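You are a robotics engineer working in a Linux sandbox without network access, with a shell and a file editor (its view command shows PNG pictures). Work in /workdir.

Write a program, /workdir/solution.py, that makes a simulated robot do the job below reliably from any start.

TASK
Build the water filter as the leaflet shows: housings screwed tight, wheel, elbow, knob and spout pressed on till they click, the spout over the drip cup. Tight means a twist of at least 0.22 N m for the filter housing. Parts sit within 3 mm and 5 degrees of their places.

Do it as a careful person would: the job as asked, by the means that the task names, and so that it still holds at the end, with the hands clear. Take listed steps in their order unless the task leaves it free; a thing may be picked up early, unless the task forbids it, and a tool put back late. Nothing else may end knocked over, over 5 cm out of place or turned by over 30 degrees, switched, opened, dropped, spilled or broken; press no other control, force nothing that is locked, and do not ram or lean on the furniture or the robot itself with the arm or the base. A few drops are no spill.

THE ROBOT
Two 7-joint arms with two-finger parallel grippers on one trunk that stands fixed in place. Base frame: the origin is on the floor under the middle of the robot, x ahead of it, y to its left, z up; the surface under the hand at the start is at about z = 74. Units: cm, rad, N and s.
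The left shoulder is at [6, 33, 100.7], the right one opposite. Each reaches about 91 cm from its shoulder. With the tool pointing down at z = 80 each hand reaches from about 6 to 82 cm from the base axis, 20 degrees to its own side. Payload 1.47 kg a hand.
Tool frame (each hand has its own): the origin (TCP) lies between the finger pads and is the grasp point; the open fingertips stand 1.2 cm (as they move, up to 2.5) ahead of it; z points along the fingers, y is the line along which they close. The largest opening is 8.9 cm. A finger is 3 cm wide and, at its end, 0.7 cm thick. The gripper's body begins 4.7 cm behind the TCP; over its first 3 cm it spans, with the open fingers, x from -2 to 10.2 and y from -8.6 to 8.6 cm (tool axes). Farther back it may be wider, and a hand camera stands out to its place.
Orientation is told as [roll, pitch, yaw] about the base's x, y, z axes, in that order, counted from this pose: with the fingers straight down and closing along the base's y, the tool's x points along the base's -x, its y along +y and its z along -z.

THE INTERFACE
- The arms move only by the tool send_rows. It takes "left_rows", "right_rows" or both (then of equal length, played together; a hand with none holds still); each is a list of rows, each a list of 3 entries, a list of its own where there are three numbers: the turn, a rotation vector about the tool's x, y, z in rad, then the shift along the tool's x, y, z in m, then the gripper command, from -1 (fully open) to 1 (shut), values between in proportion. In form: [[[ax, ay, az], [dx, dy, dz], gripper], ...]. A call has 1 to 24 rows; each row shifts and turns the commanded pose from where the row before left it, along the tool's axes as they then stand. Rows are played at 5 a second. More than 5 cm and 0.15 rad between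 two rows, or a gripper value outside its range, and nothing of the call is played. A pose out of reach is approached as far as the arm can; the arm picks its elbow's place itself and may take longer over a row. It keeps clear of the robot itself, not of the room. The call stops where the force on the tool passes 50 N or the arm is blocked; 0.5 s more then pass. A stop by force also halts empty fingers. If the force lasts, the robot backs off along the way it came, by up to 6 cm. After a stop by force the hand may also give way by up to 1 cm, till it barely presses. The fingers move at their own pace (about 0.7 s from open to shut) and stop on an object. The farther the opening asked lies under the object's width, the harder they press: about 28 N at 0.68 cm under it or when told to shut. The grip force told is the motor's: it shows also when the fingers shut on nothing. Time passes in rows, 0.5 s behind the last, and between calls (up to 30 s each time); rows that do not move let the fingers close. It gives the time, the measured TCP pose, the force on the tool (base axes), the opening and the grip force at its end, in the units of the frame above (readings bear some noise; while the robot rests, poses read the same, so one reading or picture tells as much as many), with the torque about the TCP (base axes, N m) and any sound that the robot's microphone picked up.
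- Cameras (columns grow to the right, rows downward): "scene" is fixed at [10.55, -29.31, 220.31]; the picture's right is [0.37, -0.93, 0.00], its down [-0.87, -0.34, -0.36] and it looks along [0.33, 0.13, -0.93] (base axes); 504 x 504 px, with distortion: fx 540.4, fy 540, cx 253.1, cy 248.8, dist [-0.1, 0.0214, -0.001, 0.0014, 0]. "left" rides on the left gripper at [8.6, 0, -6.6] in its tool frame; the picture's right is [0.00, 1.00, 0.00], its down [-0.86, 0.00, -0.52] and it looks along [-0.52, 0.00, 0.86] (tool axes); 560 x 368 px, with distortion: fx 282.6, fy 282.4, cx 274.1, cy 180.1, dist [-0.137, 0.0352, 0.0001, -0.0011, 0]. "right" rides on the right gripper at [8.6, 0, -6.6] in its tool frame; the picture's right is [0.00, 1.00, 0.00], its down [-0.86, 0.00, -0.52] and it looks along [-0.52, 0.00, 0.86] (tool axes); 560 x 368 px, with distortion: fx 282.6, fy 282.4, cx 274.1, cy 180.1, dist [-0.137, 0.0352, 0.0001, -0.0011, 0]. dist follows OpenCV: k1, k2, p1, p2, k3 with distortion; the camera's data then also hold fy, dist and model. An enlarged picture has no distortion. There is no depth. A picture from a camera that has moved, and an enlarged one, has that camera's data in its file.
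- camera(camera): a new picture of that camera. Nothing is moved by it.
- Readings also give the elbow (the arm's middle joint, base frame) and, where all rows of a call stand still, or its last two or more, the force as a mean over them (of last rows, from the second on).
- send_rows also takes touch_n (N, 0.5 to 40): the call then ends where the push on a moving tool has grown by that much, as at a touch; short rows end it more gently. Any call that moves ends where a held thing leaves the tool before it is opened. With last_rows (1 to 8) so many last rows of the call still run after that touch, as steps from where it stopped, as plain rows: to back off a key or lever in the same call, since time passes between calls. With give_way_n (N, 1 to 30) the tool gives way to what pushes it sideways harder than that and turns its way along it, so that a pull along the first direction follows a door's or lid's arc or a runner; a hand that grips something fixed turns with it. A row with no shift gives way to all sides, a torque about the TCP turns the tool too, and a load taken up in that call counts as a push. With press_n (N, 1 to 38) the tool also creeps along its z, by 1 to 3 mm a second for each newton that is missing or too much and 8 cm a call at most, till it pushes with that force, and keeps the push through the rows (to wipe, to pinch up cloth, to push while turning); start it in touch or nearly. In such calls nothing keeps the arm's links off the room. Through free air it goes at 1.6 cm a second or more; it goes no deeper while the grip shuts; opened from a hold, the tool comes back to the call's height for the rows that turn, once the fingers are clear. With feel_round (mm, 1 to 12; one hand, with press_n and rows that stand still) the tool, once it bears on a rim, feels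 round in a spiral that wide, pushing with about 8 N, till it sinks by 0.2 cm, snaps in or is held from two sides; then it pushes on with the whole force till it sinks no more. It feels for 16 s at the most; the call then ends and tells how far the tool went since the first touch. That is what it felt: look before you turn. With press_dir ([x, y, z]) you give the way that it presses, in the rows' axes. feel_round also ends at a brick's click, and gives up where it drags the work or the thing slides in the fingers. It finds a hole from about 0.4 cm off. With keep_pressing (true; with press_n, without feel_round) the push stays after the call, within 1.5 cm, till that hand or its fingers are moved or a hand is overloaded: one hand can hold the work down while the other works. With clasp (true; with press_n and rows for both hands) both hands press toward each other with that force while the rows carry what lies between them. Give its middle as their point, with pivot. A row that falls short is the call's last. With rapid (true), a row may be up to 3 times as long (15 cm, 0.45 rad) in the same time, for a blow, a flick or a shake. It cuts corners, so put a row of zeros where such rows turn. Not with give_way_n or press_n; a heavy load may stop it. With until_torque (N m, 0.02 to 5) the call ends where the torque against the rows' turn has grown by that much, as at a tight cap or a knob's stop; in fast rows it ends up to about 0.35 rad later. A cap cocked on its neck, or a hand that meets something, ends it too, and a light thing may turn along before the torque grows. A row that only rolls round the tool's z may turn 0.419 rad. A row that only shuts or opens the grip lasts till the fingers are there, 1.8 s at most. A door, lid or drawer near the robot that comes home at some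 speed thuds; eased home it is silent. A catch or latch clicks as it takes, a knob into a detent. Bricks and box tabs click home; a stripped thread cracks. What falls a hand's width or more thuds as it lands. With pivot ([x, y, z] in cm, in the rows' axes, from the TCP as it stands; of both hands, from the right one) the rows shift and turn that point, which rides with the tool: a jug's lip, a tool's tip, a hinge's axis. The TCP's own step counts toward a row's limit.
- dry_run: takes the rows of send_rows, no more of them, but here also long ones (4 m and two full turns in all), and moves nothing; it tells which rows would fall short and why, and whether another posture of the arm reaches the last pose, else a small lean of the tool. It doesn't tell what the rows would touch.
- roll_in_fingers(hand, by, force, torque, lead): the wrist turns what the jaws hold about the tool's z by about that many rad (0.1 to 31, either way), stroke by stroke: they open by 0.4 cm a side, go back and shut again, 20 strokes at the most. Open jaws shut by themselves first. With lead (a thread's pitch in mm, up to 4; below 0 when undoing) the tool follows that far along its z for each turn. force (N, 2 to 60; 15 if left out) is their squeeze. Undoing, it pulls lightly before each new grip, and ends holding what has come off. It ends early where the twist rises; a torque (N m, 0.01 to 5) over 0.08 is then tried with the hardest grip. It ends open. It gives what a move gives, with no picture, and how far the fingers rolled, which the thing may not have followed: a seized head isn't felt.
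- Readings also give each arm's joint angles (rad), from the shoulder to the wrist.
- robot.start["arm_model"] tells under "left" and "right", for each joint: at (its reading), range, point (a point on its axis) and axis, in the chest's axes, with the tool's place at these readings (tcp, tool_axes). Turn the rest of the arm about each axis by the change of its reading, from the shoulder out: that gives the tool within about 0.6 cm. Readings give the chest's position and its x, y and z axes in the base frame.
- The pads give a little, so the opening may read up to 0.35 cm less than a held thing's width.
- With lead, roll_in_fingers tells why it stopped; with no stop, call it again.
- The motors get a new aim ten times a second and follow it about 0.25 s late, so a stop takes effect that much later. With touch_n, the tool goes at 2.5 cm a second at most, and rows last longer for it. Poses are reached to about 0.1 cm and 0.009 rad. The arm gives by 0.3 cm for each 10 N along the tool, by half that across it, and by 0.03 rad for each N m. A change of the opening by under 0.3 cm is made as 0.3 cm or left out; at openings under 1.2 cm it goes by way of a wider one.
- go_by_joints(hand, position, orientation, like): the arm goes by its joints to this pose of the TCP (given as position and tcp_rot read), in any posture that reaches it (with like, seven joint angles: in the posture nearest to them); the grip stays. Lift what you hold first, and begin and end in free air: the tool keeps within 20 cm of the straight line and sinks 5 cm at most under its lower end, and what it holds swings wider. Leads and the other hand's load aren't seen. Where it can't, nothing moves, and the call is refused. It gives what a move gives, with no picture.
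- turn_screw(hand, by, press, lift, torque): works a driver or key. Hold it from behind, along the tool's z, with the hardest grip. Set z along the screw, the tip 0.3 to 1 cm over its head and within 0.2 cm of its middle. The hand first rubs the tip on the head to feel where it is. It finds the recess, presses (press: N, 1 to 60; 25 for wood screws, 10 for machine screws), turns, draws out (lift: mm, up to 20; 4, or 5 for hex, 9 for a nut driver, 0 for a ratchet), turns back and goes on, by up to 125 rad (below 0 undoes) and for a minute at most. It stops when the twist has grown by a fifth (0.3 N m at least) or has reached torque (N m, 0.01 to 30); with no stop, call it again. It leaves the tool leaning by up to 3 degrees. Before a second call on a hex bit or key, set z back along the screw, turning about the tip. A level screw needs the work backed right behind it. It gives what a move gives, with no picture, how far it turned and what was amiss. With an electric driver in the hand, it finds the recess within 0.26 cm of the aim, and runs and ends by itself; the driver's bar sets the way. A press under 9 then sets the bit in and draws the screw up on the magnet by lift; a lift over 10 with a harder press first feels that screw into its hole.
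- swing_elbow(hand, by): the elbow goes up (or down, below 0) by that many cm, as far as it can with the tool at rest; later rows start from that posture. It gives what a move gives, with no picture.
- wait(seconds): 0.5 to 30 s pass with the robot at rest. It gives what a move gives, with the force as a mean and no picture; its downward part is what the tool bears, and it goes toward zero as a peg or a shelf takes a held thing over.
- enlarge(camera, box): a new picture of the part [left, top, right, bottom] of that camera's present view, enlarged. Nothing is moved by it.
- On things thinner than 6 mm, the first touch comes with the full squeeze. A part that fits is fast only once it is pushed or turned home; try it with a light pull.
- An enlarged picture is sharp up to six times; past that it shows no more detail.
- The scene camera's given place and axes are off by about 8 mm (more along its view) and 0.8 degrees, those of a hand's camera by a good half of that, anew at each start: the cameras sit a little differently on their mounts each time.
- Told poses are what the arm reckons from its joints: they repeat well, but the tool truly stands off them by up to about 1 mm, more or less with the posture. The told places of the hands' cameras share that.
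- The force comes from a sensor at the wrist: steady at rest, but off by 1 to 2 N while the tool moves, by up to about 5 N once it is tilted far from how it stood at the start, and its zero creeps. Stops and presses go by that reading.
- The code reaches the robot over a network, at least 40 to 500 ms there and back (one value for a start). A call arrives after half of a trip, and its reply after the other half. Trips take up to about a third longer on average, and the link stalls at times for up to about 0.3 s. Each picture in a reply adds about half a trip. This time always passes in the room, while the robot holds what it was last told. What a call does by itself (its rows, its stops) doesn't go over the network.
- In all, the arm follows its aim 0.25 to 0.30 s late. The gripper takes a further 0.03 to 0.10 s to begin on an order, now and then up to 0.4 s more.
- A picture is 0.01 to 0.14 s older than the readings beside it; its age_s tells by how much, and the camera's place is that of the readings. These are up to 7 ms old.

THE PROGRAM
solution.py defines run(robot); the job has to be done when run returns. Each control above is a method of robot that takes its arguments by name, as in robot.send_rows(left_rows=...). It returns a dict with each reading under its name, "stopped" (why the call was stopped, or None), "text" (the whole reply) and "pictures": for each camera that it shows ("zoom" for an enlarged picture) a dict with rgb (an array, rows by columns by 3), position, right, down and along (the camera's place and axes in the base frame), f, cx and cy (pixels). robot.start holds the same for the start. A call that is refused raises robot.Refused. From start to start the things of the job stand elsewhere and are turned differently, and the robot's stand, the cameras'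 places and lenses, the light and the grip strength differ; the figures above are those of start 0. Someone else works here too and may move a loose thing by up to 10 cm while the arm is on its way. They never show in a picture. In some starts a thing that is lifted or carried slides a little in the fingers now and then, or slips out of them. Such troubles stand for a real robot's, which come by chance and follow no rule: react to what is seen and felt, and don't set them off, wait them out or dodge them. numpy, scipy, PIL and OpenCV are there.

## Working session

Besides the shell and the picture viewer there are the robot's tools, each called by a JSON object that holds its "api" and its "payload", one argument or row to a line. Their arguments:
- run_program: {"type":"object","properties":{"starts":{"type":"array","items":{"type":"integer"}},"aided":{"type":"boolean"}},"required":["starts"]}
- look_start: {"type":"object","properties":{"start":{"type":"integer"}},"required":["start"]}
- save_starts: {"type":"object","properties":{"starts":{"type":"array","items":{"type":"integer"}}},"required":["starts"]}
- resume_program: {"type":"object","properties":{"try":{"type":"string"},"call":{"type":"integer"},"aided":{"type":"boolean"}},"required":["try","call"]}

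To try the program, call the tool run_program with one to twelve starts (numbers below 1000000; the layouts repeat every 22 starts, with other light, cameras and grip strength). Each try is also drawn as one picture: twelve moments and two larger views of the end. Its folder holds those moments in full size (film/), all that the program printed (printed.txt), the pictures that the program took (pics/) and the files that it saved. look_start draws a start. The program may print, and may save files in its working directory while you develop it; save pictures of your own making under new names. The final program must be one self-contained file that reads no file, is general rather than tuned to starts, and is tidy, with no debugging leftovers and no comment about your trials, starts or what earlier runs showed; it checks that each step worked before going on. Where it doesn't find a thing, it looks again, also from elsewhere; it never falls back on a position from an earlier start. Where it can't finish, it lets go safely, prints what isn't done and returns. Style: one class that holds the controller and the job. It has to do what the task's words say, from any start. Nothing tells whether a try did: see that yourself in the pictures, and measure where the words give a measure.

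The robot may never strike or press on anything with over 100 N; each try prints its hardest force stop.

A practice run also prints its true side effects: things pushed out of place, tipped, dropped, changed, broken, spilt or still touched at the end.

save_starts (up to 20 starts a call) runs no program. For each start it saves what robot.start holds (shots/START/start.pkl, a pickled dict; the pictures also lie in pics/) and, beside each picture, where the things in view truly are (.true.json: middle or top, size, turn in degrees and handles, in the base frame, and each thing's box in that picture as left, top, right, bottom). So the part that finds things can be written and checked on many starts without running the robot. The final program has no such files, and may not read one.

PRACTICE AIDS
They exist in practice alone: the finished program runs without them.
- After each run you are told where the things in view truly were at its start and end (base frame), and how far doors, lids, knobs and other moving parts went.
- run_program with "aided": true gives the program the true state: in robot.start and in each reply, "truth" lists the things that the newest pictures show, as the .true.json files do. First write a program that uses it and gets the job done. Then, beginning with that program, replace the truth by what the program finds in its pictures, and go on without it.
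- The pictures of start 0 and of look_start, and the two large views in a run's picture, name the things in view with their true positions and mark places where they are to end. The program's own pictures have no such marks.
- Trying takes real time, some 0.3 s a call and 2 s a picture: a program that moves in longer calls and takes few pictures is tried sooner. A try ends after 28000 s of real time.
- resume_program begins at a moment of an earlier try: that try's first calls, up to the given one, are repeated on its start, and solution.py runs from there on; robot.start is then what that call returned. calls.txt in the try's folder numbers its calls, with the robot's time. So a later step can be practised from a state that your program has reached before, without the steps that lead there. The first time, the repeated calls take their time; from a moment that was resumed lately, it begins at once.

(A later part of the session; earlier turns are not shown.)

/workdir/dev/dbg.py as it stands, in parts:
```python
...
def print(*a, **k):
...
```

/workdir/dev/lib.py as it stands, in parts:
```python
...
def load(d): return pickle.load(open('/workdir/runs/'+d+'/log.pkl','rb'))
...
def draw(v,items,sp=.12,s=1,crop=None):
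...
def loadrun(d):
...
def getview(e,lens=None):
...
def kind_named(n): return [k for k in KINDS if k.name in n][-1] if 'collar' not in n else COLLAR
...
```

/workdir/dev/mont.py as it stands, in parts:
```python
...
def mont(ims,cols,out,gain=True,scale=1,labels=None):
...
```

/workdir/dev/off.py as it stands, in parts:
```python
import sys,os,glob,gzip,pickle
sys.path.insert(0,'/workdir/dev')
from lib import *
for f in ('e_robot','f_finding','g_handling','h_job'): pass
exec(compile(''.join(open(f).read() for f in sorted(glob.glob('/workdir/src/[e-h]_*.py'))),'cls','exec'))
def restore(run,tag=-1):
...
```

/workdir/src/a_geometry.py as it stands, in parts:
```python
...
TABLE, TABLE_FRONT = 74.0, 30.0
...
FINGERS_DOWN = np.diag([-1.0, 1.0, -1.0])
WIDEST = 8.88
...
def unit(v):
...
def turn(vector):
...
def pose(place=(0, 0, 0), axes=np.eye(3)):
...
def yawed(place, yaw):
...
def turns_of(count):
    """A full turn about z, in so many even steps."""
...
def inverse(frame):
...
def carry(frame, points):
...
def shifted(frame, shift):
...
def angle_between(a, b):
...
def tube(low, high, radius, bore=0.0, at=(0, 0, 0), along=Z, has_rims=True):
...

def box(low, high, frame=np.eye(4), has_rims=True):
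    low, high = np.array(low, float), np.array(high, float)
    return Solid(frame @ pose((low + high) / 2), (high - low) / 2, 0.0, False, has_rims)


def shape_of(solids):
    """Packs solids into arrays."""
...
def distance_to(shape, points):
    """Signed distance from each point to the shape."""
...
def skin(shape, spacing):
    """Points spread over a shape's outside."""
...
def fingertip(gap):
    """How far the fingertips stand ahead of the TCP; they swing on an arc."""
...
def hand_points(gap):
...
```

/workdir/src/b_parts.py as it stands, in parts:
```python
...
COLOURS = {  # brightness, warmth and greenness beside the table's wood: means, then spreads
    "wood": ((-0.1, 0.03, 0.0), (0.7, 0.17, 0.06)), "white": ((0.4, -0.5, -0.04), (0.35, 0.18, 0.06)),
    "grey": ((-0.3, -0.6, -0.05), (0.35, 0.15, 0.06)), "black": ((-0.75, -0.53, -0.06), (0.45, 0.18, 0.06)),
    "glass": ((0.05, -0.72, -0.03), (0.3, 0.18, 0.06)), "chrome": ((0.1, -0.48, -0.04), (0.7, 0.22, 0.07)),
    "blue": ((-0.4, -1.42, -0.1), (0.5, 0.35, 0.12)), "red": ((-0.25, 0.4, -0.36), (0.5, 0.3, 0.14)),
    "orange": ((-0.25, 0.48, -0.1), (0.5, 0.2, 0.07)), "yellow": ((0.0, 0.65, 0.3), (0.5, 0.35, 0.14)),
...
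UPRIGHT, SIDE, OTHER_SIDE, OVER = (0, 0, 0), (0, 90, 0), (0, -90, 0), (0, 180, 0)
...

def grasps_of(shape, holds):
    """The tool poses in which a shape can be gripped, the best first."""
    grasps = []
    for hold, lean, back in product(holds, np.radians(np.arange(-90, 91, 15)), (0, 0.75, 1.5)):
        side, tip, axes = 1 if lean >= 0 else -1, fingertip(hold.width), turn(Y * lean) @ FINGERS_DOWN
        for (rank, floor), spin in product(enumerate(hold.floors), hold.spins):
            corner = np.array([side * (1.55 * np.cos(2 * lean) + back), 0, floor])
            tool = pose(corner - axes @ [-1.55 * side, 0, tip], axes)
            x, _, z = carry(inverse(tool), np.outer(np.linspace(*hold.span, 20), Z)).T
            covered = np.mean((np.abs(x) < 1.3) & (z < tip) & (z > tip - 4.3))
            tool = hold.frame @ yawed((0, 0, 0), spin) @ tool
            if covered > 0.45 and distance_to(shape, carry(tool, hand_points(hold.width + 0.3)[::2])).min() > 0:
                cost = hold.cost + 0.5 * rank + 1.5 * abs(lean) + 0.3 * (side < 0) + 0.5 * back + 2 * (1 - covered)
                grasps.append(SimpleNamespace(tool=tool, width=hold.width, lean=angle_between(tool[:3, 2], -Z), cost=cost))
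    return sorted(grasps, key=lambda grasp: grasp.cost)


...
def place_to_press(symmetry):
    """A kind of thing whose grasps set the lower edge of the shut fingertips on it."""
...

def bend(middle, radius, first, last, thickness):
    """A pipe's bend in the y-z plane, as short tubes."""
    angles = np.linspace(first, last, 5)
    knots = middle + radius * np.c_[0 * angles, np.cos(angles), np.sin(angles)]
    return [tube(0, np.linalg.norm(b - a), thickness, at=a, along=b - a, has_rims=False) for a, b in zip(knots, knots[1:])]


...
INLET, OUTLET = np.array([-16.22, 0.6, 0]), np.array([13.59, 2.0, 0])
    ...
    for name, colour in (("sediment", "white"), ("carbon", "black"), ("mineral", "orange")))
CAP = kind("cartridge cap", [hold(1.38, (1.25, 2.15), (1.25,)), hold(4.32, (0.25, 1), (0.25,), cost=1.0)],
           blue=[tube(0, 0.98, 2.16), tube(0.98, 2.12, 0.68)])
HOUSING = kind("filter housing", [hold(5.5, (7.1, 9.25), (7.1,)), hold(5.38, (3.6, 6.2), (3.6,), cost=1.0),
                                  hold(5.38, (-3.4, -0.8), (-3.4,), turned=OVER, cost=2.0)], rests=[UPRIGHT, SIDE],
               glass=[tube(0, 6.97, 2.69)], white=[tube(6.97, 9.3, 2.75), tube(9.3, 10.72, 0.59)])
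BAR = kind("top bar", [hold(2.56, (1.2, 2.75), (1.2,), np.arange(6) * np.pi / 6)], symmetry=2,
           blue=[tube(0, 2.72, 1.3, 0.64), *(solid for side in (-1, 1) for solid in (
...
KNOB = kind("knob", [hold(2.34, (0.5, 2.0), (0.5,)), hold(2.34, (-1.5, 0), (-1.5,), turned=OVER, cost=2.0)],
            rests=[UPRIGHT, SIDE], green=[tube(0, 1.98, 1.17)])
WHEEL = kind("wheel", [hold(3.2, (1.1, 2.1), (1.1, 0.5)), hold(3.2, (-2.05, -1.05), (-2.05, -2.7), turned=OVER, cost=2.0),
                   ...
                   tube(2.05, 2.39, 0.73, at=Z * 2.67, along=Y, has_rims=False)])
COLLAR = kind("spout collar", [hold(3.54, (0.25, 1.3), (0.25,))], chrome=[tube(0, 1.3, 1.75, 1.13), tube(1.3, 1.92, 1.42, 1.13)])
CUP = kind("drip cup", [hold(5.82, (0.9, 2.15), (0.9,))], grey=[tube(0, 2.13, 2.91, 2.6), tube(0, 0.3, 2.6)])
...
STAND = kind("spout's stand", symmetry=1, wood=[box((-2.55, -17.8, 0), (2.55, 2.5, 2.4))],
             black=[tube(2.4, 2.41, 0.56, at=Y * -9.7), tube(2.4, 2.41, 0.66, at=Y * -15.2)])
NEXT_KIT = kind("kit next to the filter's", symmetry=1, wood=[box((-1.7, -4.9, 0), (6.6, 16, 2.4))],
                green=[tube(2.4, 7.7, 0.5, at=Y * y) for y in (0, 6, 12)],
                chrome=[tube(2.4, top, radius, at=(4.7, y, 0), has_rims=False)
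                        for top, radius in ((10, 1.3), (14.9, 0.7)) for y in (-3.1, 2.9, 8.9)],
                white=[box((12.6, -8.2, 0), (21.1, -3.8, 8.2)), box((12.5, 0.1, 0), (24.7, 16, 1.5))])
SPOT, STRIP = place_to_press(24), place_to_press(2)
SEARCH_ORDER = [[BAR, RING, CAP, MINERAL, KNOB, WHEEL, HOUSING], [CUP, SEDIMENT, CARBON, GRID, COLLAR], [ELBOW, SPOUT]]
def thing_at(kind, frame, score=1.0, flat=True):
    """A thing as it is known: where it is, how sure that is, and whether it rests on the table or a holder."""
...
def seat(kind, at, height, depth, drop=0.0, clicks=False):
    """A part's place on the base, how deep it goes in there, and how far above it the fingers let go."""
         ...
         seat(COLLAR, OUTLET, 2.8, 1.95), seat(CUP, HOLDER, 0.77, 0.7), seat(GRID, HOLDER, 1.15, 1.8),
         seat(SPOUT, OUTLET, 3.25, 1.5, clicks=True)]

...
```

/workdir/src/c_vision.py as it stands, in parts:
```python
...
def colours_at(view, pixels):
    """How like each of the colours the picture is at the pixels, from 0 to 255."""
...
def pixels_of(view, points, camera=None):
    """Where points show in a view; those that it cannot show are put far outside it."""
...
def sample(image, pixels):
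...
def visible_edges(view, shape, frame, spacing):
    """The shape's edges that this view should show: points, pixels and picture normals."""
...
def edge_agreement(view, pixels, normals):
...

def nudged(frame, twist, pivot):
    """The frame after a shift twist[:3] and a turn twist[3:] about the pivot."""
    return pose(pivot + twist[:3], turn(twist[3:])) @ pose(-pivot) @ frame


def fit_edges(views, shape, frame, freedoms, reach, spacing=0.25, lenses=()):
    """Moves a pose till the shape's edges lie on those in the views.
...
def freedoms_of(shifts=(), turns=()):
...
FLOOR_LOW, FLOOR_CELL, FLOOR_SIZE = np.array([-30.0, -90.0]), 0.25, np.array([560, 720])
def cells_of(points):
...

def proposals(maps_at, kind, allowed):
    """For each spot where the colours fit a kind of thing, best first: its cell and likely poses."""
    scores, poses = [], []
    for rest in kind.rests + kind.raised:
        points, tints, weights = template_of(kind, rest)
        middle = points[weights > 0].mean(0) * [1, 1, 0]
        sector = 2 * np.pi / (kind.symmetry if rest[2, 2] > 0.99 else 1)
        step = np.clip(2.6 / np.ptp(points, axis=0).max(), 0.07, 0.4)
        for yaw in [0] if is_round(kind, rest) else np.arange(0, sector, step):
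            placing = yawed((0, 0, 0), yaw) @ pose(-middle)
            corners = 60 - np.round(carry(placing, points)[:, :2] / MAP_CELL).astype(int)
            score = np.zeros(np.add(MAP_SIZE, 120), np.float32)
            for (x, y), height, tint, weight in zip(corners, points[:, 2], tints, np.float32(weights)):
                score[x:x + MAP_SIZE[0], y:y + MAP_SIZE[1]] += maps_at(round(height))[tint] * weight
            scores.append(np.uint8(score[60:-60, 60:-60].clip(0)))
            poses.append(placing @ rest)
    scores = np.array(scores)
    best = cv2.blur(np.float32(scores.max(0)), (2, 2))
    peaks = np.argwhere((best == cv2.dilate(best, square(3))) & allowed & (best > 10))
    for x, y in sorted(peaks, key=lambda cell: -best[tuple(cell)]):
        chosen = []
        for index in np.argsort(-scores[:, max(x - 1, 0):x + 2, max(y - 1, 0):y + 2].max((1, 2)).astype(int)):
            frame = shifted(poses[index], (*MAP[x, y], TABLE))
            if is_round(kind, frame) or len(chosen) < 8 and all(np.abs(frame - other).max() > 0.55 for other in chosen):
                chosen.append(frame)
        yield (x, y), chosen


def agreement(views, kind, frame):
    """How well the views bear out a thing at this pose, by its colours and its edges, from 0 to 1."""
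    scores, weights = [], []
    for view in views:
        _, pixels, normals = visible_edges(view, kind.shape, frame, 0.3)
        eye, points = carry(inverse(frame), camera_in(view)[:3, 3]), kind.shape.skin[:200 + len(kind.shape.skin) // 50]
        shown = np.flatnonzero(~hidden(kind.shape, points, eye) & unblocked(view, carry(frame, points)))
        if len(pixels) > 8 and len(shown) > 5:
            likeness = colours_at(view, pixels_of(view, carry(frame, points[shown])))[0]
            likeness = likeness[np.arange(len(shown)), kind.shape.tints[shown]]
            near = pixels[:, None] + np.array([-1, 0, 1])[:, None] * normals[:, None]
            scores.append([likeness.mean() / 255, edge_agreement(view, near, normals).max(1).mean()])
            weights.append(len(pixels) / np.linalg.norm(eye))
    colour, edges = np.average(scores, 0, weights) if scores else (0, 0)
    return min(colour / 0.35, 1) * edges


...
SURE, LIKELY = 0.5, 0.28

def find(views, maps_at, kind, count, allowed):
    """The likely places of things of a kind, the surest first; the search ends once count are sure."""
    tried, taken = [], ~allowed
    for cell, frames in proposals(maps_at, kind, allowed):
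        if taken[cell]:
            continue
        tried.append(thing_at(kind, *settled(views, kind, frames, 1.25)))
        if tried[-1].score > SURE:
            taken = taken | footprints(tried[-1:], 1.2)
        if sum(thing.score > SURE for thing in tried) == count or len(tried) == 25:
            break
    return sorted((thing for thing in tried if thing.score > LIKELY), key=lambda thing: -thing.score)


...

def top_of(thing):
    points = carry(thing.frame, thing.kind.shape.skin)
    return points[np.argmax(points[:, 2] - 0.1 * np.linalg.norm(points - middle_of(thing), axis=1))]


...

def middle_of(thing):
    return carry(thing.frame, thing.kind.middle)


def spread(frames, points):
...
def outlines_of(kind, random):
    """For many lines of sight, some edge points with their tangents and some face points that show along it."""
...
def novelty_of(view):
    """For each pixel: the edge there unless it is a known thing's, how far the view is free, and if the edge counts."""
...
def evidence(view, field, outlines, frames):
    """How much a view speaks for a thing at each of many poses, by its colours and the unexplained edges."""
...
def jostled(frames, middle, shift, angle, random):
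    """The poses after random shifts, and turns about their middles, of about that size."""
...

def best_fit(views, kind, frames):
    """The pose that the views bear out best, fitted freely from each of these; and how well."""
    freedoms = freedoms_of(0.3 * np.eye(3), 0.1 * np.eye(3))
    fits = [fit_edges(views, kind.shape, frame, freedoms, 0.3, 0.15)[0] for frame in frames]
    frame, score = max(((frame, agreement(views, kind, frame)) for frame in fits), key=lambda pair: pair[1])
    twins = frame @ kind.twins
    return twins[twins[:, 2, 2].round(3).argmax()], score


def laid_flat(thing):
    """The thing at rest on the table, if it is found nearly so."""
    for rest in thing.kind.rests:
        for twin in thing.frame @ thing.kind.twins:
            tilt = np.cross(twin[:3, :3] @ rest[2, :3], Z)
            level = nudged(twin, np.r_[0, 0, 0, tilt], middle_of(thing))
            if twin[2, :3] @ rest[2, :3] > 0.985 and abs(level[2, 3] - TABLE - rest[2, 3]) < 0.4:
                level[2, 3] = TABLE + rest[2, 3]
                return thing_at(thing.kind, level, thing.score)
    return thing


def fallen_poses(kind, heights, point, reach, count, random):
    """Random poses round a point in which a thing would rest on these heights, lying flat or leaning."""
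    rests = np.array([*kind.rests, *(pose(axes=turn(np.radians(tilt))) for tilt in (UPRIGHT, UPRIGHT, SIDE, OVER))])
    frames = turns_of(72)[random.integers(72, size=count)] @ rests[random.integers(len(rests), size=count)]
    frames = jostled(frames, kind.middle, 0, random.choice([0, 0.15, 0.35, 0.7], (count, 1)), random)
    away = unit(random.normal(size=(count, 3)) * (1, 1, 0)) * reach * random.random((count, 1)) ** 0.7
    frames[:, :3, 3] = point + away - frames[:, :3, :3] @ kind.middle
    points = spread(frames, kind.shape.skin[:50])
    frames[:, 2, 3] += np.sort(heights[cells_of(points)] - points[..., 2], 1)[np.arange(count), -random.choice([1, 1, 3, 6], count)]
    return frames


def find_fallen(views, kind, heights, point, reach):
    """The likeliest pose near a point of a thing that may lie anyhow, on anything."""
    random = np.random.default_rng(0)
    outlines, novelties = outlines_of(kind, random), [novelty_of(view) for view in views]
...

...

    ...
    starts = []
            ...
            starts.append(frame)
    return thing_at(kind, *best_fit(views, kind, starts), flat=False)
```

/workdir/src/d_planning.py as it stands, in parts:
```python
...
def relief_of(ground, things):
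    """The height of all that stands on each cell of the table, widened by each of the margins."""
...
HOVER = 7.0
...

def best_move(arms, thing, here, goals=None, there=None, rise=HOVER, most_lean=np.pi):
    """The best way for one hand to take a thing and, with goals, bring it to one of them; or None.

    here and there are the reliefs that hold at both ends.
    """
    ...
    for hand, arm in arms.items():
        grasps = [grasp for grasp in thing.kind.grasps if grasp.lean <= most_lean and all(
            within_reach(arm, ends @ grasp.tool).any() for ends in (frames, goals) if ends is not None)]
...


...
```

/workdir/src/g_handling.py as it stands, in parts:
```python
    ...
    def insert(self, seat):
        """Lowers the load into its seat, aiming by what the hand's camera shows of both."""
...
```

```bash
cd /workdir && cat dev/ed.py && cp -r src /tmp/src_031 && cat > /tmp/e1.py <<'E'
import sys;sys.path.insert(0,'/workdir/dev')
from ed import *
import os;os.chdir('/workdir/src')
def rep(f,a,b):
    t=open(f).read();assert t.count(a)==1,(f,a,t.count(a));open(f,'w').write(t.replace(a,b))
def span(f,a,b,new):
    t=open(f).read();i=t.index(a);j=t.index(b,i);open(f,'w').write(t[:i]+new+t[j:])
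A,B,C,D='a_geometry.py','b_parts.py','c_vision.py','d_planning.py'
rep(A,'''def box(low''','''def hollow(mouth, end, radius, bore, depth):
    """The solids of a tube that is open at its mouth and shut at its other end."""
    way = np.sign(end - mouth)
    return [tube(*sorted((mouth, end)), radius, bore),
            tube(*sorted((mouth + way * depth, end + way * 0.05)), bore + 0.08, has_rims=False)]


def box(low''')
span(B,'def grasps_of','def bend','''def grasps_of(shape, holds, leans=range(-90, 91, 15), setbacks=(0, 0.75, 1.5)):
    """The tool poses in which a shape can be gripped, the best first."""
    grasps = []
    for hold, lean, back in product(holds, np.radians(leans), setbacks):
        side, tip, axes = 1 if lean >= 0 else -1, fingertip(hold.width), turn(Y * lean) @ FINGERS_DOWN
        for (rank, floor), spin in product(enumerate(hold.floors), hold.spins):
            corner = np.array([side * (1.55 * np.cos(2 * lean) + back), 0, floor])
            tool = pose(corner - axes @ [-1.55 * side, 0, tip], axes)
            x, _, z = carry(inverse(tool), np.outer(np.linspace(*hold.span, 20), Z)).T
            covered = np.mean((np.abs(x) < 1.3) & (z < tip) & (z > tip - 4.3))
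            tool = hold.frame @ yawed((0, 0, 0), spin) @ tool
            if covered > 0.45 and distance_to(shape, carry(tool, hand_points(hold.width + 0.3)[::2])).min() > 0:
                cost = hold.cost + 0.5 * rank + 1.5 * abs(lean) + 0.3 * (side < 0) + 0.5 * back + 2 * (1 - covered)
                grasps.append(SimpleNamespace(tool=tool, width=hold.width, cost=cost, is_rough=False))
    return sorted(grasps, key=lambda grasp: grasp.cost)


def straight_grasps(kind):
    return [grasp for grasp in kind.grasps if grasp.tool[2, 2] < -0.999]


def rough_grasps(thing):
    """Grasps across a thing's outline as it lies, from any side; it may turn as the jaws close."""
    points, holds = carry(thing.frame, thing.kind.shape.skin), []
    low, top = points[:, 2].min(), points[:, 2].max()
    floor = max(low + 0.2, (low + top) / 2 - 0.6)
    for spin, offset in product(np.arange(12) * np.pi / 12, (0, -0.7, 0.7)):
        x, y, _ = (points @ turn(Z * spin)).T
        if np.ptp(y) < WIDEST - 1.2:
            middle = turn(Z * spin) @ (x.mean() + offset, (y.min() + y.max()) / 2, 0)
            holds.append(hold(round(np.ptp(y), 1), (floor, min(top, floor + 2)), (floor,), (spin, spin + np.pi), middle,
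                              cost=np.ptp(y) + 2 * abs(offset)))
            holds[-1].frame = inverse(thing.frame) @ holds[-1].frame
    grasps = grasps_of(thing.kind.shape, holds, (0, 15, 30, -30, 45), [0])
    return [SimpleNamespace(**{**vars(grasp), "is_rough": True}) for grasp in grasps]


def kind(name, holds=(), symmetry=24, rests=(UPRIGHT,), tumbles=(), raised=(), reversible=False, **solids):
    """A kind of thing, with its solids by colour.

    rests are the turns that it may be laid out in on the table, tumbles those that it may fall into,
    raised the heights at which it may stand on a holder, twins the moves after which it looks the same.
    """
    shape = shape_of([solid for group in solids.values() for solid in group])
    coats = [skin(shape_of(group), 0.2) for group in solids.values()]
    tints = np.repeat([list(COLOURS).index(colour) for colour in solids], [len(coat) for coat in coats])
    order = np.random.default_rng(0).permutation(len(tints))
    shape.skin, shape.tints = np.vstack(coats)[order], tints[order]
    rests, tumbles = ([pose(-Z * (shape.skin @ tilt[2]).min() * (tilt[2, 2] < 1), tilt) for tilt in map(turn, np.radians(turns))]
                      for turns in (rests, tumbles))
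    flips = [np.eye(4), pose(Z * shape.skin[:, 2].max(), turn(Y * np.pi))][:1 + reversible]
    return SimpleNamespace(name=name, solids=solids, shape=shape, middle=shape.skin.mean(0), symmetry=symmetry,
                           rests=rests, tumbles=tumbles, raised=[pose(Z * height) for height in raised],
                           grasps=grasps_of(shape, holds), twins=np.vstack([flip @ turns_of(symmetry) for flip in flips]))


def strip_to_press():
    """A kind of thing whose grasps set the lower edge of the shut fingertips on it."""
    strip = kind("strip to press on", symmetry=2, grey=[tube(0, 0.1, 0.1)])
    for lean in np.radians((0, 15, -15, 30, -30, 50)):
        axes = turn(Y * lean) @ FINGERS_DOWN
        tool = pose(-axes @ (-1.55 * np.sign(lean), 0, fingertip(0)), axes)
        strip.grasps.append(SimpleNamespace(tool=tool, width=0.0, cost=4 * abs(lean)))
    return strip


''')
span(B,'CAP = kind','HOUSING = ','''CAP = kind("cartridge cap", [hold(1.38, (1.25, 2.15), (1.25,)), hold(4.32, (0.25, 1), (0.25,), cost=1.0),
                             hold(4.32, (-0.75, 0), (-0.75, -1.2), turned=OVER, cost=2.0)], tumbles=[(0, 144, 0)],
           blue=[*hollow(0, 0.98, 2.16, 1.88, 0.68), tube(0.98, 2.12, 0.68)])
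''')
rep(B,'''np.arange(6) * np.pi / 6)], symmetry=2,''','''np.arange(6) * np.pi / 6)], symmetry=2, tumbles=[(90, 0, 0)],''')
rep(B,'''rests=[UPRIGHT, SIDE], green=[tube(0, 1.98, 1.17)])''','''rests=[UPRIGHT, SIDE], tumbles=[OVER], green=hollow(0, 1.98, 1.17, 0.4, 1.3))''')
span(B,'COLLAR = kind','STAND = ','''COLLAR = kind("spout collar", [hold(3.54, (0.25, 1.3), (0.25,)), hold(3.54, (-1.3, 0), (-1.3,), turned=OVER, cost=2.0)],
              tumbles=[(0, 111, 0), OVER], chrome=[tube(0, 1.3, 1.75, 1.13), tube(1.3, 1.92, 1.42, 1.13)])
CUP = kind("drip cup", [hold(5.82, (0.9, 2.15), (0.9,)), hold(5.82, (-1.6, 0), (-1.6,), turned=OVER, cost=2.0)],
           tumbles=[SIDE, OVER], grey=hollow(2.13, 0, 2.91, 2.6, 1.83))
GRID = kind("drip grid", [hold(5.1, (1.7, 2.55), (1.9, 0.5)), hold(5.1, (-2, 0), (-2,), turned=OVER, cost=2.0)],
            tumbles=[SIDE, OVER], chrome=hollow(0, 2.5, 2.54, 2.3, 2.3))
SPOUT = kind("spout", [hold(1.2, (7.6, 10.6), (7.5,), [-np.pi / 2]), hold(1.2, (7.6, 10.6), (7.5,), [np.pi / 2], cost=5.0),
                       hold(1.2, (5, 7.5), (5,), (0, np.pi), cost=6.0)], symmetry=1, rests=[SIDE, OTHER_SIDE], raised=[0.6],
             chrome=[tube(0, 1.8, 0.6), tube(1.8, 2.3, 1.3), tube(2.3, 10, 0.6, has_rims=False),
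                     *bend(np.array([0, -3, 10]), 3, 0, np.pi / 2, 0.6),
                     tube(3, 7.5, 0.6, at=Z * 13, along=-Y, has_rims=False),
                     *bend(np.array([0, -7.5, 10]), 3, np.pi / 2, np.pi, 0.6),
                     tube(8.4, 10, 0.6, at=Y * -10.5, has_rims=False)])
''')
rep(B,'SPOT, STRIP = place_to_press(24), place_to_press(2)','STRIP = strip_to_press()')
rep(B,'seat(SPOUT, OUTLET, 3.25, 1.5, clicks=True)','seat(SPOUT, OUTLET, 2.9, 1.9, clicks=True)')
# vision
rep(C,'def proposals(maps_at, kind, allowed):','def proposals(maps_at, kind, rests, allowed):')
rep(C,'    for rest in kind.rests + kind.raised:\n        points, tints','    for rest in rests:\n        points, tints')
rep(C,'def find(views, maps_at, kind, count, allowed):','def find(views, maps_at, kind, count, allowed, tumbled=False):')
rep(C,'proposals(maps_at, kind, allowed):\n        if taken','proposals(maps_at, kind, kind.rests + kind.raised + kind.tumbles * tumbled, allowed):\n        if taken')
span(C,'def top_of','def middle_of','')
span(C,'def best_fit','def laid_flat','''def is_sunk(kind, frame, blockers):
    """Whether a thing at this pose would reach into the table or into one of the placed shapes."""
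    points = carry(frame, kind.shape.skin[:300])
    depths = np.max([TABLE - points[:, 2], *(-distance_to(shape, carry(inverse(at), points)) for shape, at in blockers)], 0)
    return np.mean(depths > 0.35) > 0.02


def support(views, kind, frame):
    """How much in the views speaks for a thing at this pose: a pose that explains more edges counts for more."""
    count = sum(len(visible_edges(view, kind.shape, frame, 0.3)[0]) for view in views)
    return (agreement(views, kind, frame) - LIKELY) * count - 1000 * is_sunk(kind, frame, views[0].blockers)


def flipped(kind, frame):
    return frame @ nudged(np.eye(4), np.r_[0, 0, 0, Y * np.pi], kind.middle)


def best_fit(views, kind, frames):
    """The pose that the views bear out best, fitted freely from each of these; and how well."""
    freedoms = freedoms_of(0.3 * np.eye(3), 0.1 * np.eye(3))
    fits = [fit_edges(views, kind.shape, frame, freedoms, 0.3, 0.15)[0] for frame in frames]
    twins = max(fits, key=lambda frame: support(views, kind, frame)) @ kind.twins
    frame = twins[twins[:, 2, 2].round(3).argmax()]
    return frame, agreement(views, kind, frame)


''')
rep(C,'for rest in thing.kind.rests:\n        for twin','for rest in thing.kind.rests + thing.kind.tumbles:\n        for twin')
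rep(C,'np.array([*kind.rests, *(pose(','np.array([*kind.rests, *kind.tumbles, *(pose(')
rep(C,'def find_fallen(views, kind, heights, point, reach):','def find_fallen(views, kind, heights, point, reach, hints=()):')
rep(C,'''    return thing_at(kind, *best_fit(views, kind, starts), flat=False)''','''    best = best_fit(views, kind, [*starts, *hints])[0]
    return thing_at(kind, *best_fit(views, kind, [best, flipped(kind, best)]), flat=False)''')
rep(D,'rise=HOVER, most_lean=np.pi):','rise=HOVER, choice=None):')
rep(D,'''here and there are the reliefs that hold at both ends.''','''here and there are the reliefs that hold at both ends; choice lists other grasps than those of its kind.''')
rep(D,'''[grasp for grasp in thing.kind.grasps if grasp.lean <= most_lean and all(''','''[grasp for grasp in choice or thing.kind.grasps if all(''')
E
python /tmp/e1.py && cd dev && cat > t1.py <<'E'
from off import *
def world(e,skip):
    ths=[]
    for n,f in e['things']:
        k=STAND if 'stand' in n else NEXT_KIT if 'next' in n else kind_named(n)
        ths.append(thing_at(k,f))
    return ths
def trial(L,first,kind,p,truth,skip=None):
    vs=[getview(x) for x in L[first:first+3]];ths=[t for t in world(L[first],None) if not(t.kind is kind and skip is not None and np.linalg.norm((middle_of(t)-skip)[:2])<1)]
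    for v in vs:v.blockers=[(t.kind.shape,t.frame) for t in ths]
    H=relief_of(np.full(FLOOR_SIZE,TABLE,np.float32),ths)[...,0]
    f=find_fallen(vs,kind,H,p,3.)
    g=best_fit(vs,kind,[flipped(kind,f.frame)])
    print(kind.name.split()[-1],'true',truth[1],'got %.0f'%np.degrees(angle_between(f.frame[:3,2],Z)),'d %.1f'%np.linalg.norm((middle_of(f)-truth[0])[:2]),'s %.2f sup %.0f | flip %.2f sup %.0f'%(f.score,support(vs,kind,f.frame),g[1],support(vs,kind,g[0])),flush=True)
for n in eval(sys.argv[1]):
    L=loadrun('032_start%d'%n)['pics']
    for e in pickle.load(open('/workdir/runs/032_start%d/events.pkl'%n,'rb')):
        if e['truth'] and e['kind'] not in('carbon cartridge','sealing ring'):
            t=e['truth'][0];c=np.array(t['centre'])
            if np.linalg.norm((c-e['p'])[:2])<13: trial(L,e['first'],kind_named(e['kind']),c,(c,t['tilt']))
if '30' in sys.argv[1]:
    trial(loadrun('031_start29')['pics'],87,KNOB,np.array([58.4,-20.9,76]),((58.4,-20.9,76),0))
    trial(loadrun('031_start22')['pics'],59,CAP,np.array([79.9,-41.2,76]),((79.9,-41.2,76),0),np.array([86.9,-40.4,0]))
E
export OMP_NUM_THREADS=1; (python t1.py "[30,31,32]" > /tmp/w1 2>&1 & python t1.py "[33,34,35]" > /tmp/w2 2>&1; wait); cat /tmp/w1 /tmp/w2 | sort
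```

```text
def sub(p,a,b):
    p='/workdir/src/'+p;s=open(p).read();assert s.count(a)>=1,(p,a);open(p,'w').write(s.replace(a,b))
def cut(p,a,b,new):
    p='/workdir/src/'+p;s=open(p).read();i=s.index(a);j=s.index(b,i) if b else len(s);open(p,'w').write(s[:i]+new+s[j:])
bar true 0 got 0 d 0.1 s 0.82 sup 405 | flip 0.73 sup -657
bar true 0 got 0 d 0.2 s 0.79 sup 379 | flip 0.70 sup -677
bar true 0 got 0 d 0.2 s 0.80 sup 374 | flip 0.68 sup -708
bar true 0 got 1 d 0.0 s 0.80 sup 391 | flip 0.70 sup -684
bar true 90 got 87 d 0.8 s 0.65 sup 261 | flip 0.49 sup 145
bar true 90 got 88 d 0.5 s 0.70 sup 305 | flip 0.53 sup 184
cap true 0 got 1 d 0.0 s 0.86 sup 168 | flip 0.90 sup -791
cap true 0 got 1 d 0.1 s 0.78 sup 142 | flip 0.81 sup -822
cap true 0 got 1 d 0.1 s 0.80 sup 148 | flip 0.82 sup -817
cap true 0 got 1 d 0.1 s 0.86 sup 165 | flip 0.91 sup -791
cap true 0 got 2 d 0.1 s 0.77 sup 133 | flip 0.81 sup -836
cap true 0 got 2 d 0.1 s 0.80 sup 140 | flip 0.85 sup -817
cap true 0 got 2 d 0.1 s 0.80 sup 146 | flip 0.84 sup -813
cap true 0 got 2 d 0.1 s 0.81 sup 126 | flip 0.85 sup -841
cap true 100 got 97 d 0.3 s 0.71 sup 142 | flip 0.56 sup 88
cap true 143 got 143 d 0.2 s 0.85 sup 201 | flip 0.64 sup 102
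cap true 143 got 143 d 0.2 s 0.87 sup 201 | flip 0.67 sup 110
cap true 144 got 141 d 0.2 s 0.81 sup 179 | flip 0.66 sup 108
cap true 144 got 143 d 0.1 s 0.90 sup 207 | flip 0.68 sup 112
cap true 180 got 176 d 0.2 s 0.83 sup 185 | flip 0.66 sup 107
cap true 7 got 8 d 0.0 s 0.77 sup 133 | flip 0.82 sup -829
collar true 0 got 0 d 0.1 s 0.84 sup 274 | flip 0.77 sup -830
collar true 111 got 40 d 0.7 s 0.58 sup 149 | flip 0.55 sup 96
collar true 111 got 55 d 0.6 s 0.47 sup 77 | flip 0.42 sup 40
cup true 0 got 1 d 0.1 s 0.82 sup 251 | flip 0.79 sup 154
cup true 0 got 1 d 0.1 s 0.88 sup 278 | flip 0.87 sup 176
cup true 0 got 1 d 0.2 s 0.83 sup 257 | flip 0.82 sup -834
grid true 0 got 176 d 0.2 s 0.80 sup 221 | flip 0.74 sup 132
grid true 180 got 177 d 0.1 s 0.82 sup 232 | flip 0.77 sup 140
grid true 90 got 87 d 0.6 s 0.70 sup 163 | flip 0.23 sup -17
grid true 90 got 88 d 0.5 s 0.69 sup 154 | flip 0.29 sup 3
knob true 0 got 4 d 0.0 s 0.69 sup 59 | flip 0.56 sup 52
```

```bash
cd /workdir/dev && grep -h 'DROP drip grid' ../runs/032*/out.txt; cat > t2.py <<'E'
from lib import *
ims=[]
for n in range(30,36):
    L=loadrun('032_start%d'%n)['pics']
    for e in pickle.load(open('/workdir/runs/032_start%d/events.pkl'%n,'rb')):
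        if e['truth'] and 'grid' in e['kind'] and e['truth'][0]['tilt']!=90:
            c=np.array(e['truth'][0]['centre'])
            for x in L[e['first']:e['first']+3]:
                v=getview(x);u=pixels_of(v,c[None])[0].clip(0,600)
                ims.append(cv2.resize(cv2.getRectSubPix(v.raw,(80,80),tuple(map(float,u))),(200,200),interpolation=cv2.INTER_CUBIC))
mont(ims,6,'/workdir/v/a.png',labels=list(range(len(ims))))
E
python t2.py
```

```text
    DROP drip grid [53.71 -9.54 86.38] 25 ([46.4, -8.9, 76.5], 90)
    DROP drip grid [38.21 -8.15 87.19] 37 ([36.8, -14.6, 76.5], 90)
    DROP drip grid [ 45.1  -17.89  87.63] 26 ([35.3, -18.2, 75.3], 180)
    DROP drip grid [47.52 -3.6  90.78] 28 ([17.9, 13.2, 75.6], 90)
    DROP drip grid [43.15 24.73 88.08] 24 ([36.4, 26.6, 75.3], 0)
```

View /workdir/v/a.png

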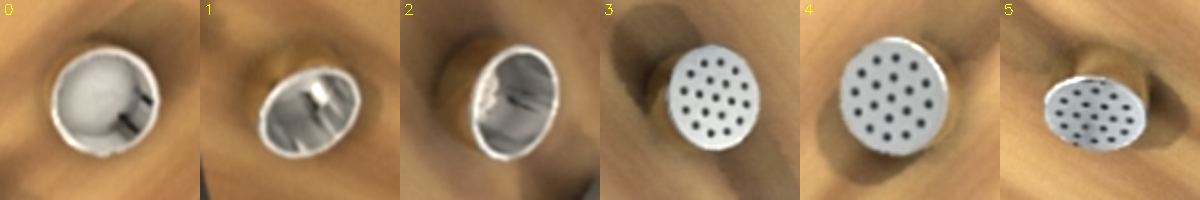

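```bash
cd /workdir && cat > dev/ed.py <<'E'
import os
os.chdir('/workdir/src')
A,B,C,D,E,F,G,H=sorted(f for f in os.listdir('.') if f.endswith('.py'))
def rep(f,a,b,n=1):
    t=open(f).read();assert t.count(a)==n,(f,a,t.count(a));open(f,'w').write(t.replace(a,b))
def span(f,a,b,new):
    t=open(f).read();assert t.count(a)==1,(f,a,t.count(a));i=t.index(a);j=t.index(b,i) if b else len(t);open(f,'w').write(t[:i]+new+t[j:])
E
cd dev && python - <<'E'
from ed import *
span(A,'    way = np.sign(end - mouth)','def box','''    way = np.sign(end - mouth)
    floor = mouth + way * depth
    return [tube(*sorted((mouth, end)), radius, bore), tube(*sorted((floor, floor + way * 0.1)), bore),
            tube(*sorted((floor + way * 0.02, end + way * 0.05)), bore + 0.08, has_rims=False)]


''')
span(C,'def flipped','def best_fit','''def lead_of(views, kind, first, second):
    """How much more the views speak for the first pose than for the second, by the edges in which they differ."""
    lead = 1.5 * (first - second)[2, 2]
    for view in views:
        edges = [visible_edges(view, kind.shape, frame, 0.2)[1:] for frame in (first, second)]
        least = 0.4 * view.focal[0] / np.linalg.norm((view.told - first)[:3, 3])
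        apart = np.linalg.norm(edges[0][0][:, None] - edges[1][0], axis=-1) > least
        for sign, (pixels, normals), own in zip((1, -1), edges, (apart.all(1), apart.all(0))):
            if own.any():
                lead += sign * (edge_match(view, pixels[own], normals[own]) - LIKELY).sum()
    return lead - 1000 * (int(is_sunk(kind, first, views[0].blockers)) - is_sunk(kind, second, views[0].blockers))


''')
rep(C,'''def nudged(''','''def edge_match(view, pixels, normals):
    """How plainly an edge shows at or next to each pixel, from 0 to 1."""
    return edge_agreement(view, pixels[:, None] + np.array([-1, 0, 1])[:, None] * normals[:, None], normals).max(1)


def nudged(''')
span(C,'            near = pixels[:, None] + np.array([-1, 0, 1])','            weights.append','''            scores.append([likeness.mean() / 255, edge_match(view, pixels, normals).mean()])
''')
span(C,'    best = best_fit(views, kind, [*starts',None,'''    best = best_fit(views, kind, [*starts, *hints])
    flipped = best_fit(views, kind, [best[0] @ pose(Z * (2 * kind.middle[2] + rise), turn(Y * np.pi)) for rise in (-0.7, 0, 0.7)])
    return thing_at(kind, *(flipped if lead_of(views, kind, flipped[0], best[0]) > 0 else best), flat=False)
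''')
E
sed -i "s/g=best_fit(vs,kind,\[flipped(kind,f.frame)\])/g=best_fit(vs,kind,[f.frame@pose(Z*(2*kind.middle[2]+r),turn(Y*np.pi)) for r in (-.7,0,.7)])/; s/support(vs,kind,g\[0\]))/lead_of(vs,kind,f.frame,g[0]))/; s/flip %.2f sup/flip %.2f lead/" t1.py
export OMP_NUM_THREADS=1; (python t1.py "[30,31,32]" > /tmp/w1 2>&1 & python t1.py "[33,34,35]" > /tmp/w2 2>&1; wait); cat /tmp/w1 /tmp/w2 | sort
```

```text
bar true 0 got 0 d 0.1 s 0.82 sup 405 | flip 0.73 lead 1023
bar true 0 got 0 d 0.2 s 0.80 sup 374 | flip 0.68 lead 1043
bar true 0 got 1 d 0.0 s 0.80 sup 391 | flip 0.70 lead 1019
bar true 0 got 1 d 0.2 s 0.79 sup 380 | flip 0.70 lead 1041
bar true 90 got 87 d 0.8 s 0.65 sup 262 | flip 0.49 lead 135
bar true 90 got 88 d 0.5 s 0.70 sup 305 | flip 0.53 lead 128
cap true 0 got 1 d 0.0 s 0.80 sup 143 | flip 0.73 lead 37
cap true 0 got 1 d 0.0 s 0.86 sup 167 | flip 0.73 lead 20
cap true 0 got 1 d 0.1 s 0.77 sup 141 | flip 0.65 lead 59
cap true 0 got 1 d 0.1 s 0.78 sup 132 | flip 0.78 lead 1016
cap true 0 got 1 d 0.1 s 0.86 sup 165 | flip 0.79 lead 31
cap true 0 got 150 d 0.2 s 0.81 sup -814 | flip 0.67 lead 25
cap true 0 got 2 d 0.1 s 0.80 sup 146 | flip 0.66 lead 51
cap true 0 got 2 d 0.1 s 0.80 sup 148 | flip 0.65 lead 55
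cap true 100 got 98 d 0.3 s 0.70 sup 150 | flip 0.56 lead 21
cap true 143 got 143 d 0.2 s 0.84 sup 222 | flip 0.64 lead 64
cap true 143 got 143 d 0.2 s 0.87 sup 237 | flip 0.67 lead 21
cap true 144 got 141 d 0.2 s 0.77 sup 198 | flip 0.66 lead 23
cap true 144 got 143 d 0.1 s 0.88 sup 245 | flip 0.68 lead 24
cap true 180 got 175 d 0.2 s 0.82 sup 215 | flip 0.65 lead 41
cap true 7 got 8 d 0.0 s 0.78 sup 133 | flip 0.62 lead 51
collar true 0 got 1 d 0.1 s 0.84 sup 275 | flip 0.71 lead 37
collar true 111 got 39 d 0.6 s 0.59 sup 154 | flip 0.55 lead 6
collar true 111 got 50 d 0.5 s 0.48 sup 84 | flip 0.42 lead 2
cup true 0 got 0 d 0.1 s 0.84 sup 312 | flip 0.87 lead 45
cup true 0 got 1 d 0.1 s 0.79 sup 282 | flip 0.79 lead 38
cup true 0 got 1 d 0.2 s 0.78 sup 276 | flip 0.81 lead 30
grid true 0 got 1 d 0.2 s 0.74 sup 132 | flip 0.73 lead 0
grid true 180 got 2 d 0.1 s 0.77 sup 140 | flip 0.74 lead 0
grid true 90 got 87 d 0.8 s 0.70 sup 163 | flip 0.64 lead 20
grid true 90 got 91 d 0.7 s 0.70 sup 137 | flip 0.69 lead 9
knob true 0 got 5 d 0.0 s 0.66 sup 55 | flip 0.55 lead 13
```

```bash
cd /workdir/dev && cat > t2.py <<'E'
exec(open('t1.py').read().split('for n in eval')[0])
ims=[]
for n in (33,35):
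    L=loadrun('032_start%d'%n)['pics']
    for e in pickle.load(open('/workdir/runs/032_start%d/events.pkl'%n,'rb')):
        if e['truth'] and 'collar' in e['kind']:
            c=np.array(e['truth'][0]['centre']);first=e['first'];kind=COLLAR
            vs=[getview(x) for x in L[first:first+3]];ths=world(L[first],None)
            for v in vs:v.blockers=[(t.kind.shape,t.frame) for t in ths]
            fr=[]
            for r in turns_of(16)@COLLAR.tumbles[0]:
                fr.append(shifted(r,(c-carry(r,(0,0,.96)))*(1,1,0)+TABLE*Z))
            f,sc=best_fit(vs,kind,fr);print(np.degrees(angle_between(f[:3,2],Z)),sc,support(vs,kind,f),carry(f,(0,0,.96)),c)
            for v in vs: ims.append(draw(v,[(kind.shape,f)],.3,3,(200,200)))
mont(ims,6,'/workdir/v/a.png',labels=list(range(len(ims))))
E
python t2.py
```

```text
111.33672465133421 0.43937292627880753 52.27431981944886 [43.596 -7.031 75.73 ] [43.6 -7.  75.8]
107.90652504204085 0.6285399760818468 112.57841227443649 [42.952  2.102 75.682] [42.9  2.1 75.8]
```

View /workdir/v/a.png

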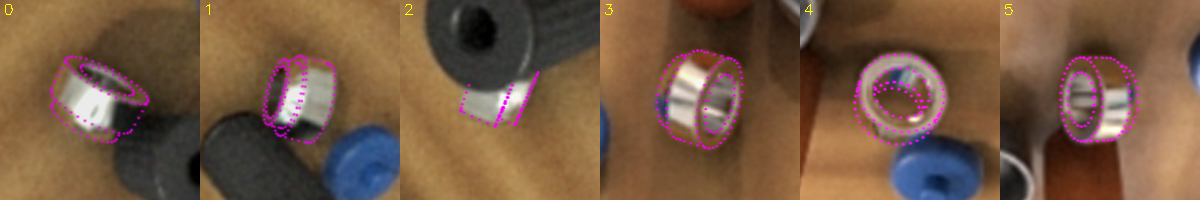

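```bash
cd /workdir/dev && python - <<'E'
from ed import *
span(C,'def support','def lead_of','''def dots_on(view, grid):
    """How many dark dots the view shows on the face of a drip grid at this pose."""
    face = np.insert(np.moveaxis(np.mgrid[-1.7:1.7:0.08, -1.7:1.7:0.08], 0, -1), 2, 2.5, -1)
    grey = sample(view.rgb, pixels_of(view, carry(grid, face))).mean(-1)
    return cv2.connectedComponents(np.uint8(grey < 0.75 * np.median(grey)))[0] - 1


''')
rep(C,'''        for sign, (pixels, normals), own in zip((1, -1), edges, (apart.all(1), apart.all(0))):
''','''        for sign, frame, (pixels, normals), own in zip((1, -1), (first, second), edges, (apart.all(1), apart.all(0))):
            if kind is GRID and angle_between((view.told - frame)[:3, 3], frame[:3, 2]) < 1:
                lead += sign * 2 * (dots_on(view, frame) - 8)
''')
span(C,'def best_fit','def fallen_poses','''def laid_flat(kind, frame):
    """The pose at rest on the table that this one is near to; or None."""
    for rest, twin in product(kind.rests + kind.tumbles, frame @ kind.twins):
        if twin[2, :3] @ rest[2, :3] > 0.985:
            level = nudged(twin, np.r_[0, 0, 0, np.cross(twin[:3, :3] @ rest[2, :3], Z)], carry(frame, kind.middle))
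            if abs(level[2, 3] - TABLE - rest[2, 3]) < 0.4:
                return shifted(level, Z * (TABLE + rest[2, 3] - level[2, 3]))
    return None


def best_fit(views, kind, frames):
    """The pose that the views bear out best, fitted freely from each of these; and how well."""
    def merit(frame):
        return agreement(views, kind, frame) + 0.05 * (laid_flat(kind, frame) is not None) - is_sunk(kind, frame, views[0].blockers)

    freedoms = freedoms_of(0.3 * np.eye(3), 0.1 * np.eye(3))
    twins = max((fit_edges(views, kind.shape, frame, freedoms, 0.3, 0.15)[0] for frame in frames), key=merit) @ kind.twins
    frame = twins[twins[:, 2, 2].round(3).argmax()]
    return frame, agreement(views, kind, frame)


''')
span(C,'def fallen_poses',None,'''def fallen_poses(kind, heights, point, reach, leaning, random):
    """Random poses round a point in which a thing would rest on these heights, lying flat or leaning."""
    count, rests = 100000, np.array(kind.rests + kind.tumbles + [np.eye(4)] * 2 * leaning)
    frames = turns_of(72)[random.integers(72, size=count)] @ rests[random.integers(len(rests), size=count)]
    frames = jostled(frames, kind.middle, 0, leaning * random.choice([0.15, 0.35, 0.7], (count, 1)), random)
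    away = unit(random.normal(size=(count, 3)) * (1, 1, 0)) * reach * random.random((count, 1)) ** 0.7
    frames[:, :3, 3] = point + away - frames[:, :3, :3] @ kind.middle
    points = spread(frames, kind.shape.skin[:50])
    frames[:, 2, 3] += np.sort(heights[cells_of(points)] - points[..., 2], 1)[np.arange(count), -random.choice([1, 1, 3, 6], count)]
    return frames


def best_coloured(views, kind, frames, random):
    """The fifth of these poses at which the views have the thing's colours most."""
    points, likeness = spread(frames, kind.shape.skin[:5]).reshape(-1, 500, 3), 0
    for view in views:
        colours = colours_at(view, pixels_of(view, points)).reshape(len(frames), 5, -1)
        likeness += colours[:, range(5), kind.shape.tints[:5]].clip(0, 90).sum(1)
    return frames[np.argsort(-(likeness * random.uniform(0.6, 1, len(frames))))[:len(frames) // 5]]


NARROWING = ((1000, 0.4, 3.0), (500, 0.3, 2.5), (250, 0.25, 2.0), (120, 0.2, 1.5), (80, 0.15, 1.0), (50, 0.1, 0.7), (40, 0.07, 0.7))


def find_fallen(views, kind, heights, point, reach, hints=()):
    """The likeliest pose near a point of a thing that may lie anyhow, on anything."""
    random, starts = np.random.default_rng(0), list(hints)
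    outlines, novelties = outlines_of(kind, random), [novelty_of(view) for view in views]
    size = np.linalg.norm(kind.shape.skin[:200] - kind.middle, axis=1).mean()

    def scores_of(frames, blur):
        fields = [np.dstack([cv2.GaussianBlur(edges, (0, 0), blur) * (1 + blur / 5), depth, fresh]) for edges, depth, fresh in novelties]
        scores = np.concatenate([sum(evidence(view, field, outlines, some) for view, field in zip(views, fields))
                                 for some in np.array_split(frames, len(frames) // 2000 + 1)])
        return scores + (spread(frames, kind.shape.skin[:60])[..., 2].min(1) - TABLE + 0.2).clip(None, 0)

    for leaning in (0, 1):
        frames = best_coloured(views, kind, fallen_poses(kind, heights, point, reach, leaning, random), random)
        scores = scores_of(frames, 3.0)
        for keep, step, blur in NARROWING:
            frames = frames[np.argsort(-scores)[:keep]]
            shift, angle = step * np.array([1, 1, leaning]), step / size * np.array([leaning, leaning, 1])
            tries = np.array([frames, *(jostled(frames, kind.middle, shift, angle, random) for _ in range(4000 // keep + 6))])
            scores = scores_of(tries.reshape(-1, 4, 4), blur).reshape(-1, keep)
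            frames, scores = tries[scores.argmax(0), range(keep)], scores.max(0)
        for frame in frames[np.argsort(-scores)]:
            if len(starts) < len(hints) + 3 + 4 * leaning and all(np.abs(frame - other)[:, 2:].max() > 0.4 for other in starts):
                starts.append(frame)
    best = best_fit(views, kind, starts)
    flipped = best_fit(views, kind, [best[0] @ pose(Z * (2 * kind.middle[2] + rise), turn(Y * np.pi)) for rise in (-0.7, 0, 0.7)])
    frame, score = flipped if flipped[1] > best[1] - 0.1 and lead_of(views, kind, flipped[0], best[0]) > 0 else best
    flat = laid_flat(kind, frame)
    return thing_at(kind, frame, score, flat=False) if flat is None else thing_at(kind, flat, score)
''')
E
sed -i "s/support(vs,kind,f.frame)/f.flat/; s/find_fallen(vs,kind,H,p,3.)/find_fallen(vs,kind,H,p+(4,4,0),14.)/" t1.py
export OMP_NUM_THREADS=1; time (python t1.py "[30,31,32]" > /tmp/w1 2>&1 & python t1.py "[33,34,35]" > /tmp/w2 2>&1; wait); cat /tmp/w1 /tmp/w2 | sort | awk '{printf "%s %s>%s d%s s%s f%s L%s | ",$1,$3,$5,$7,$9,$11,$16}'
```

```text
bar 0>0 d0.0 s0.80 f1 L1021 | bar 0>0 d0.1 s0.82 f1 L1022 | bar 0>0 d0.2 s0.79 f1 L1044 | bar 0>0 d0.2 s0.80 f1 L1046 | bar 90>90 d0.5 s0.69 f1 L126 | bar 90>90 d0.8 s0.66 f1 L136 | cap 0>0 d0.0 s0.86 f1 L21 | cap 0>0 d0.1 s0.78 f1 L58 | cap 0>0 d0.1 s0.78 f1 L1020 | cap 0>0 d0.1 s0.80 f1 L53 | cap 0>0 d0.1 s0.80 f1 L38 | cap 0>0 d0.1 s0.81 f1 L11 | cap 0>0 d0.1 s0.86 f1 L31 | cap 0>0 d6.1 s0.81 f1 L39 | cap 100>98 d0.3 s0.70 f0 L20 | cap 143>144 d0.2 s0.83 f1 L68 | cap 143>144 d0.2 s0.87 f1 L21 | cap 144>144 d0.1 s0.88 f1 L32 | cap 144>144 d0.2 s0.78 f1 L32 | cap 180>175 d0.2 s0.82 f0 L41 | cap 7>7 d0.0 s0.78 f0 L53 | collar 0>0 d0.1 s0.83 f1 L35 | collar 111>0 d14.1 s0.41 f1 L-2 | collar 111>167 d7.1 s0.47 f0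 L10 | cup 0>0 d0.1 s0.79 f1 L37 | cup 0>0 d0.1 s0.85 f1 L55 | cup 0>0 d0.2 s0.78 f1 L47 | grid 0>0 d0.2 s0.74 f1 L65 | grid 180>180 d0.1 s0.74 f1 L20 | grid 90>177 d19.1 s0.51 f0 L75 | grid 90>90 d0.8 s0.70 f1 L21 | knob 0>3 d0.0 s0.70 f0 L13 | 
real	1m27.472s
user	2m25.576s
sys	0m9.057s
```

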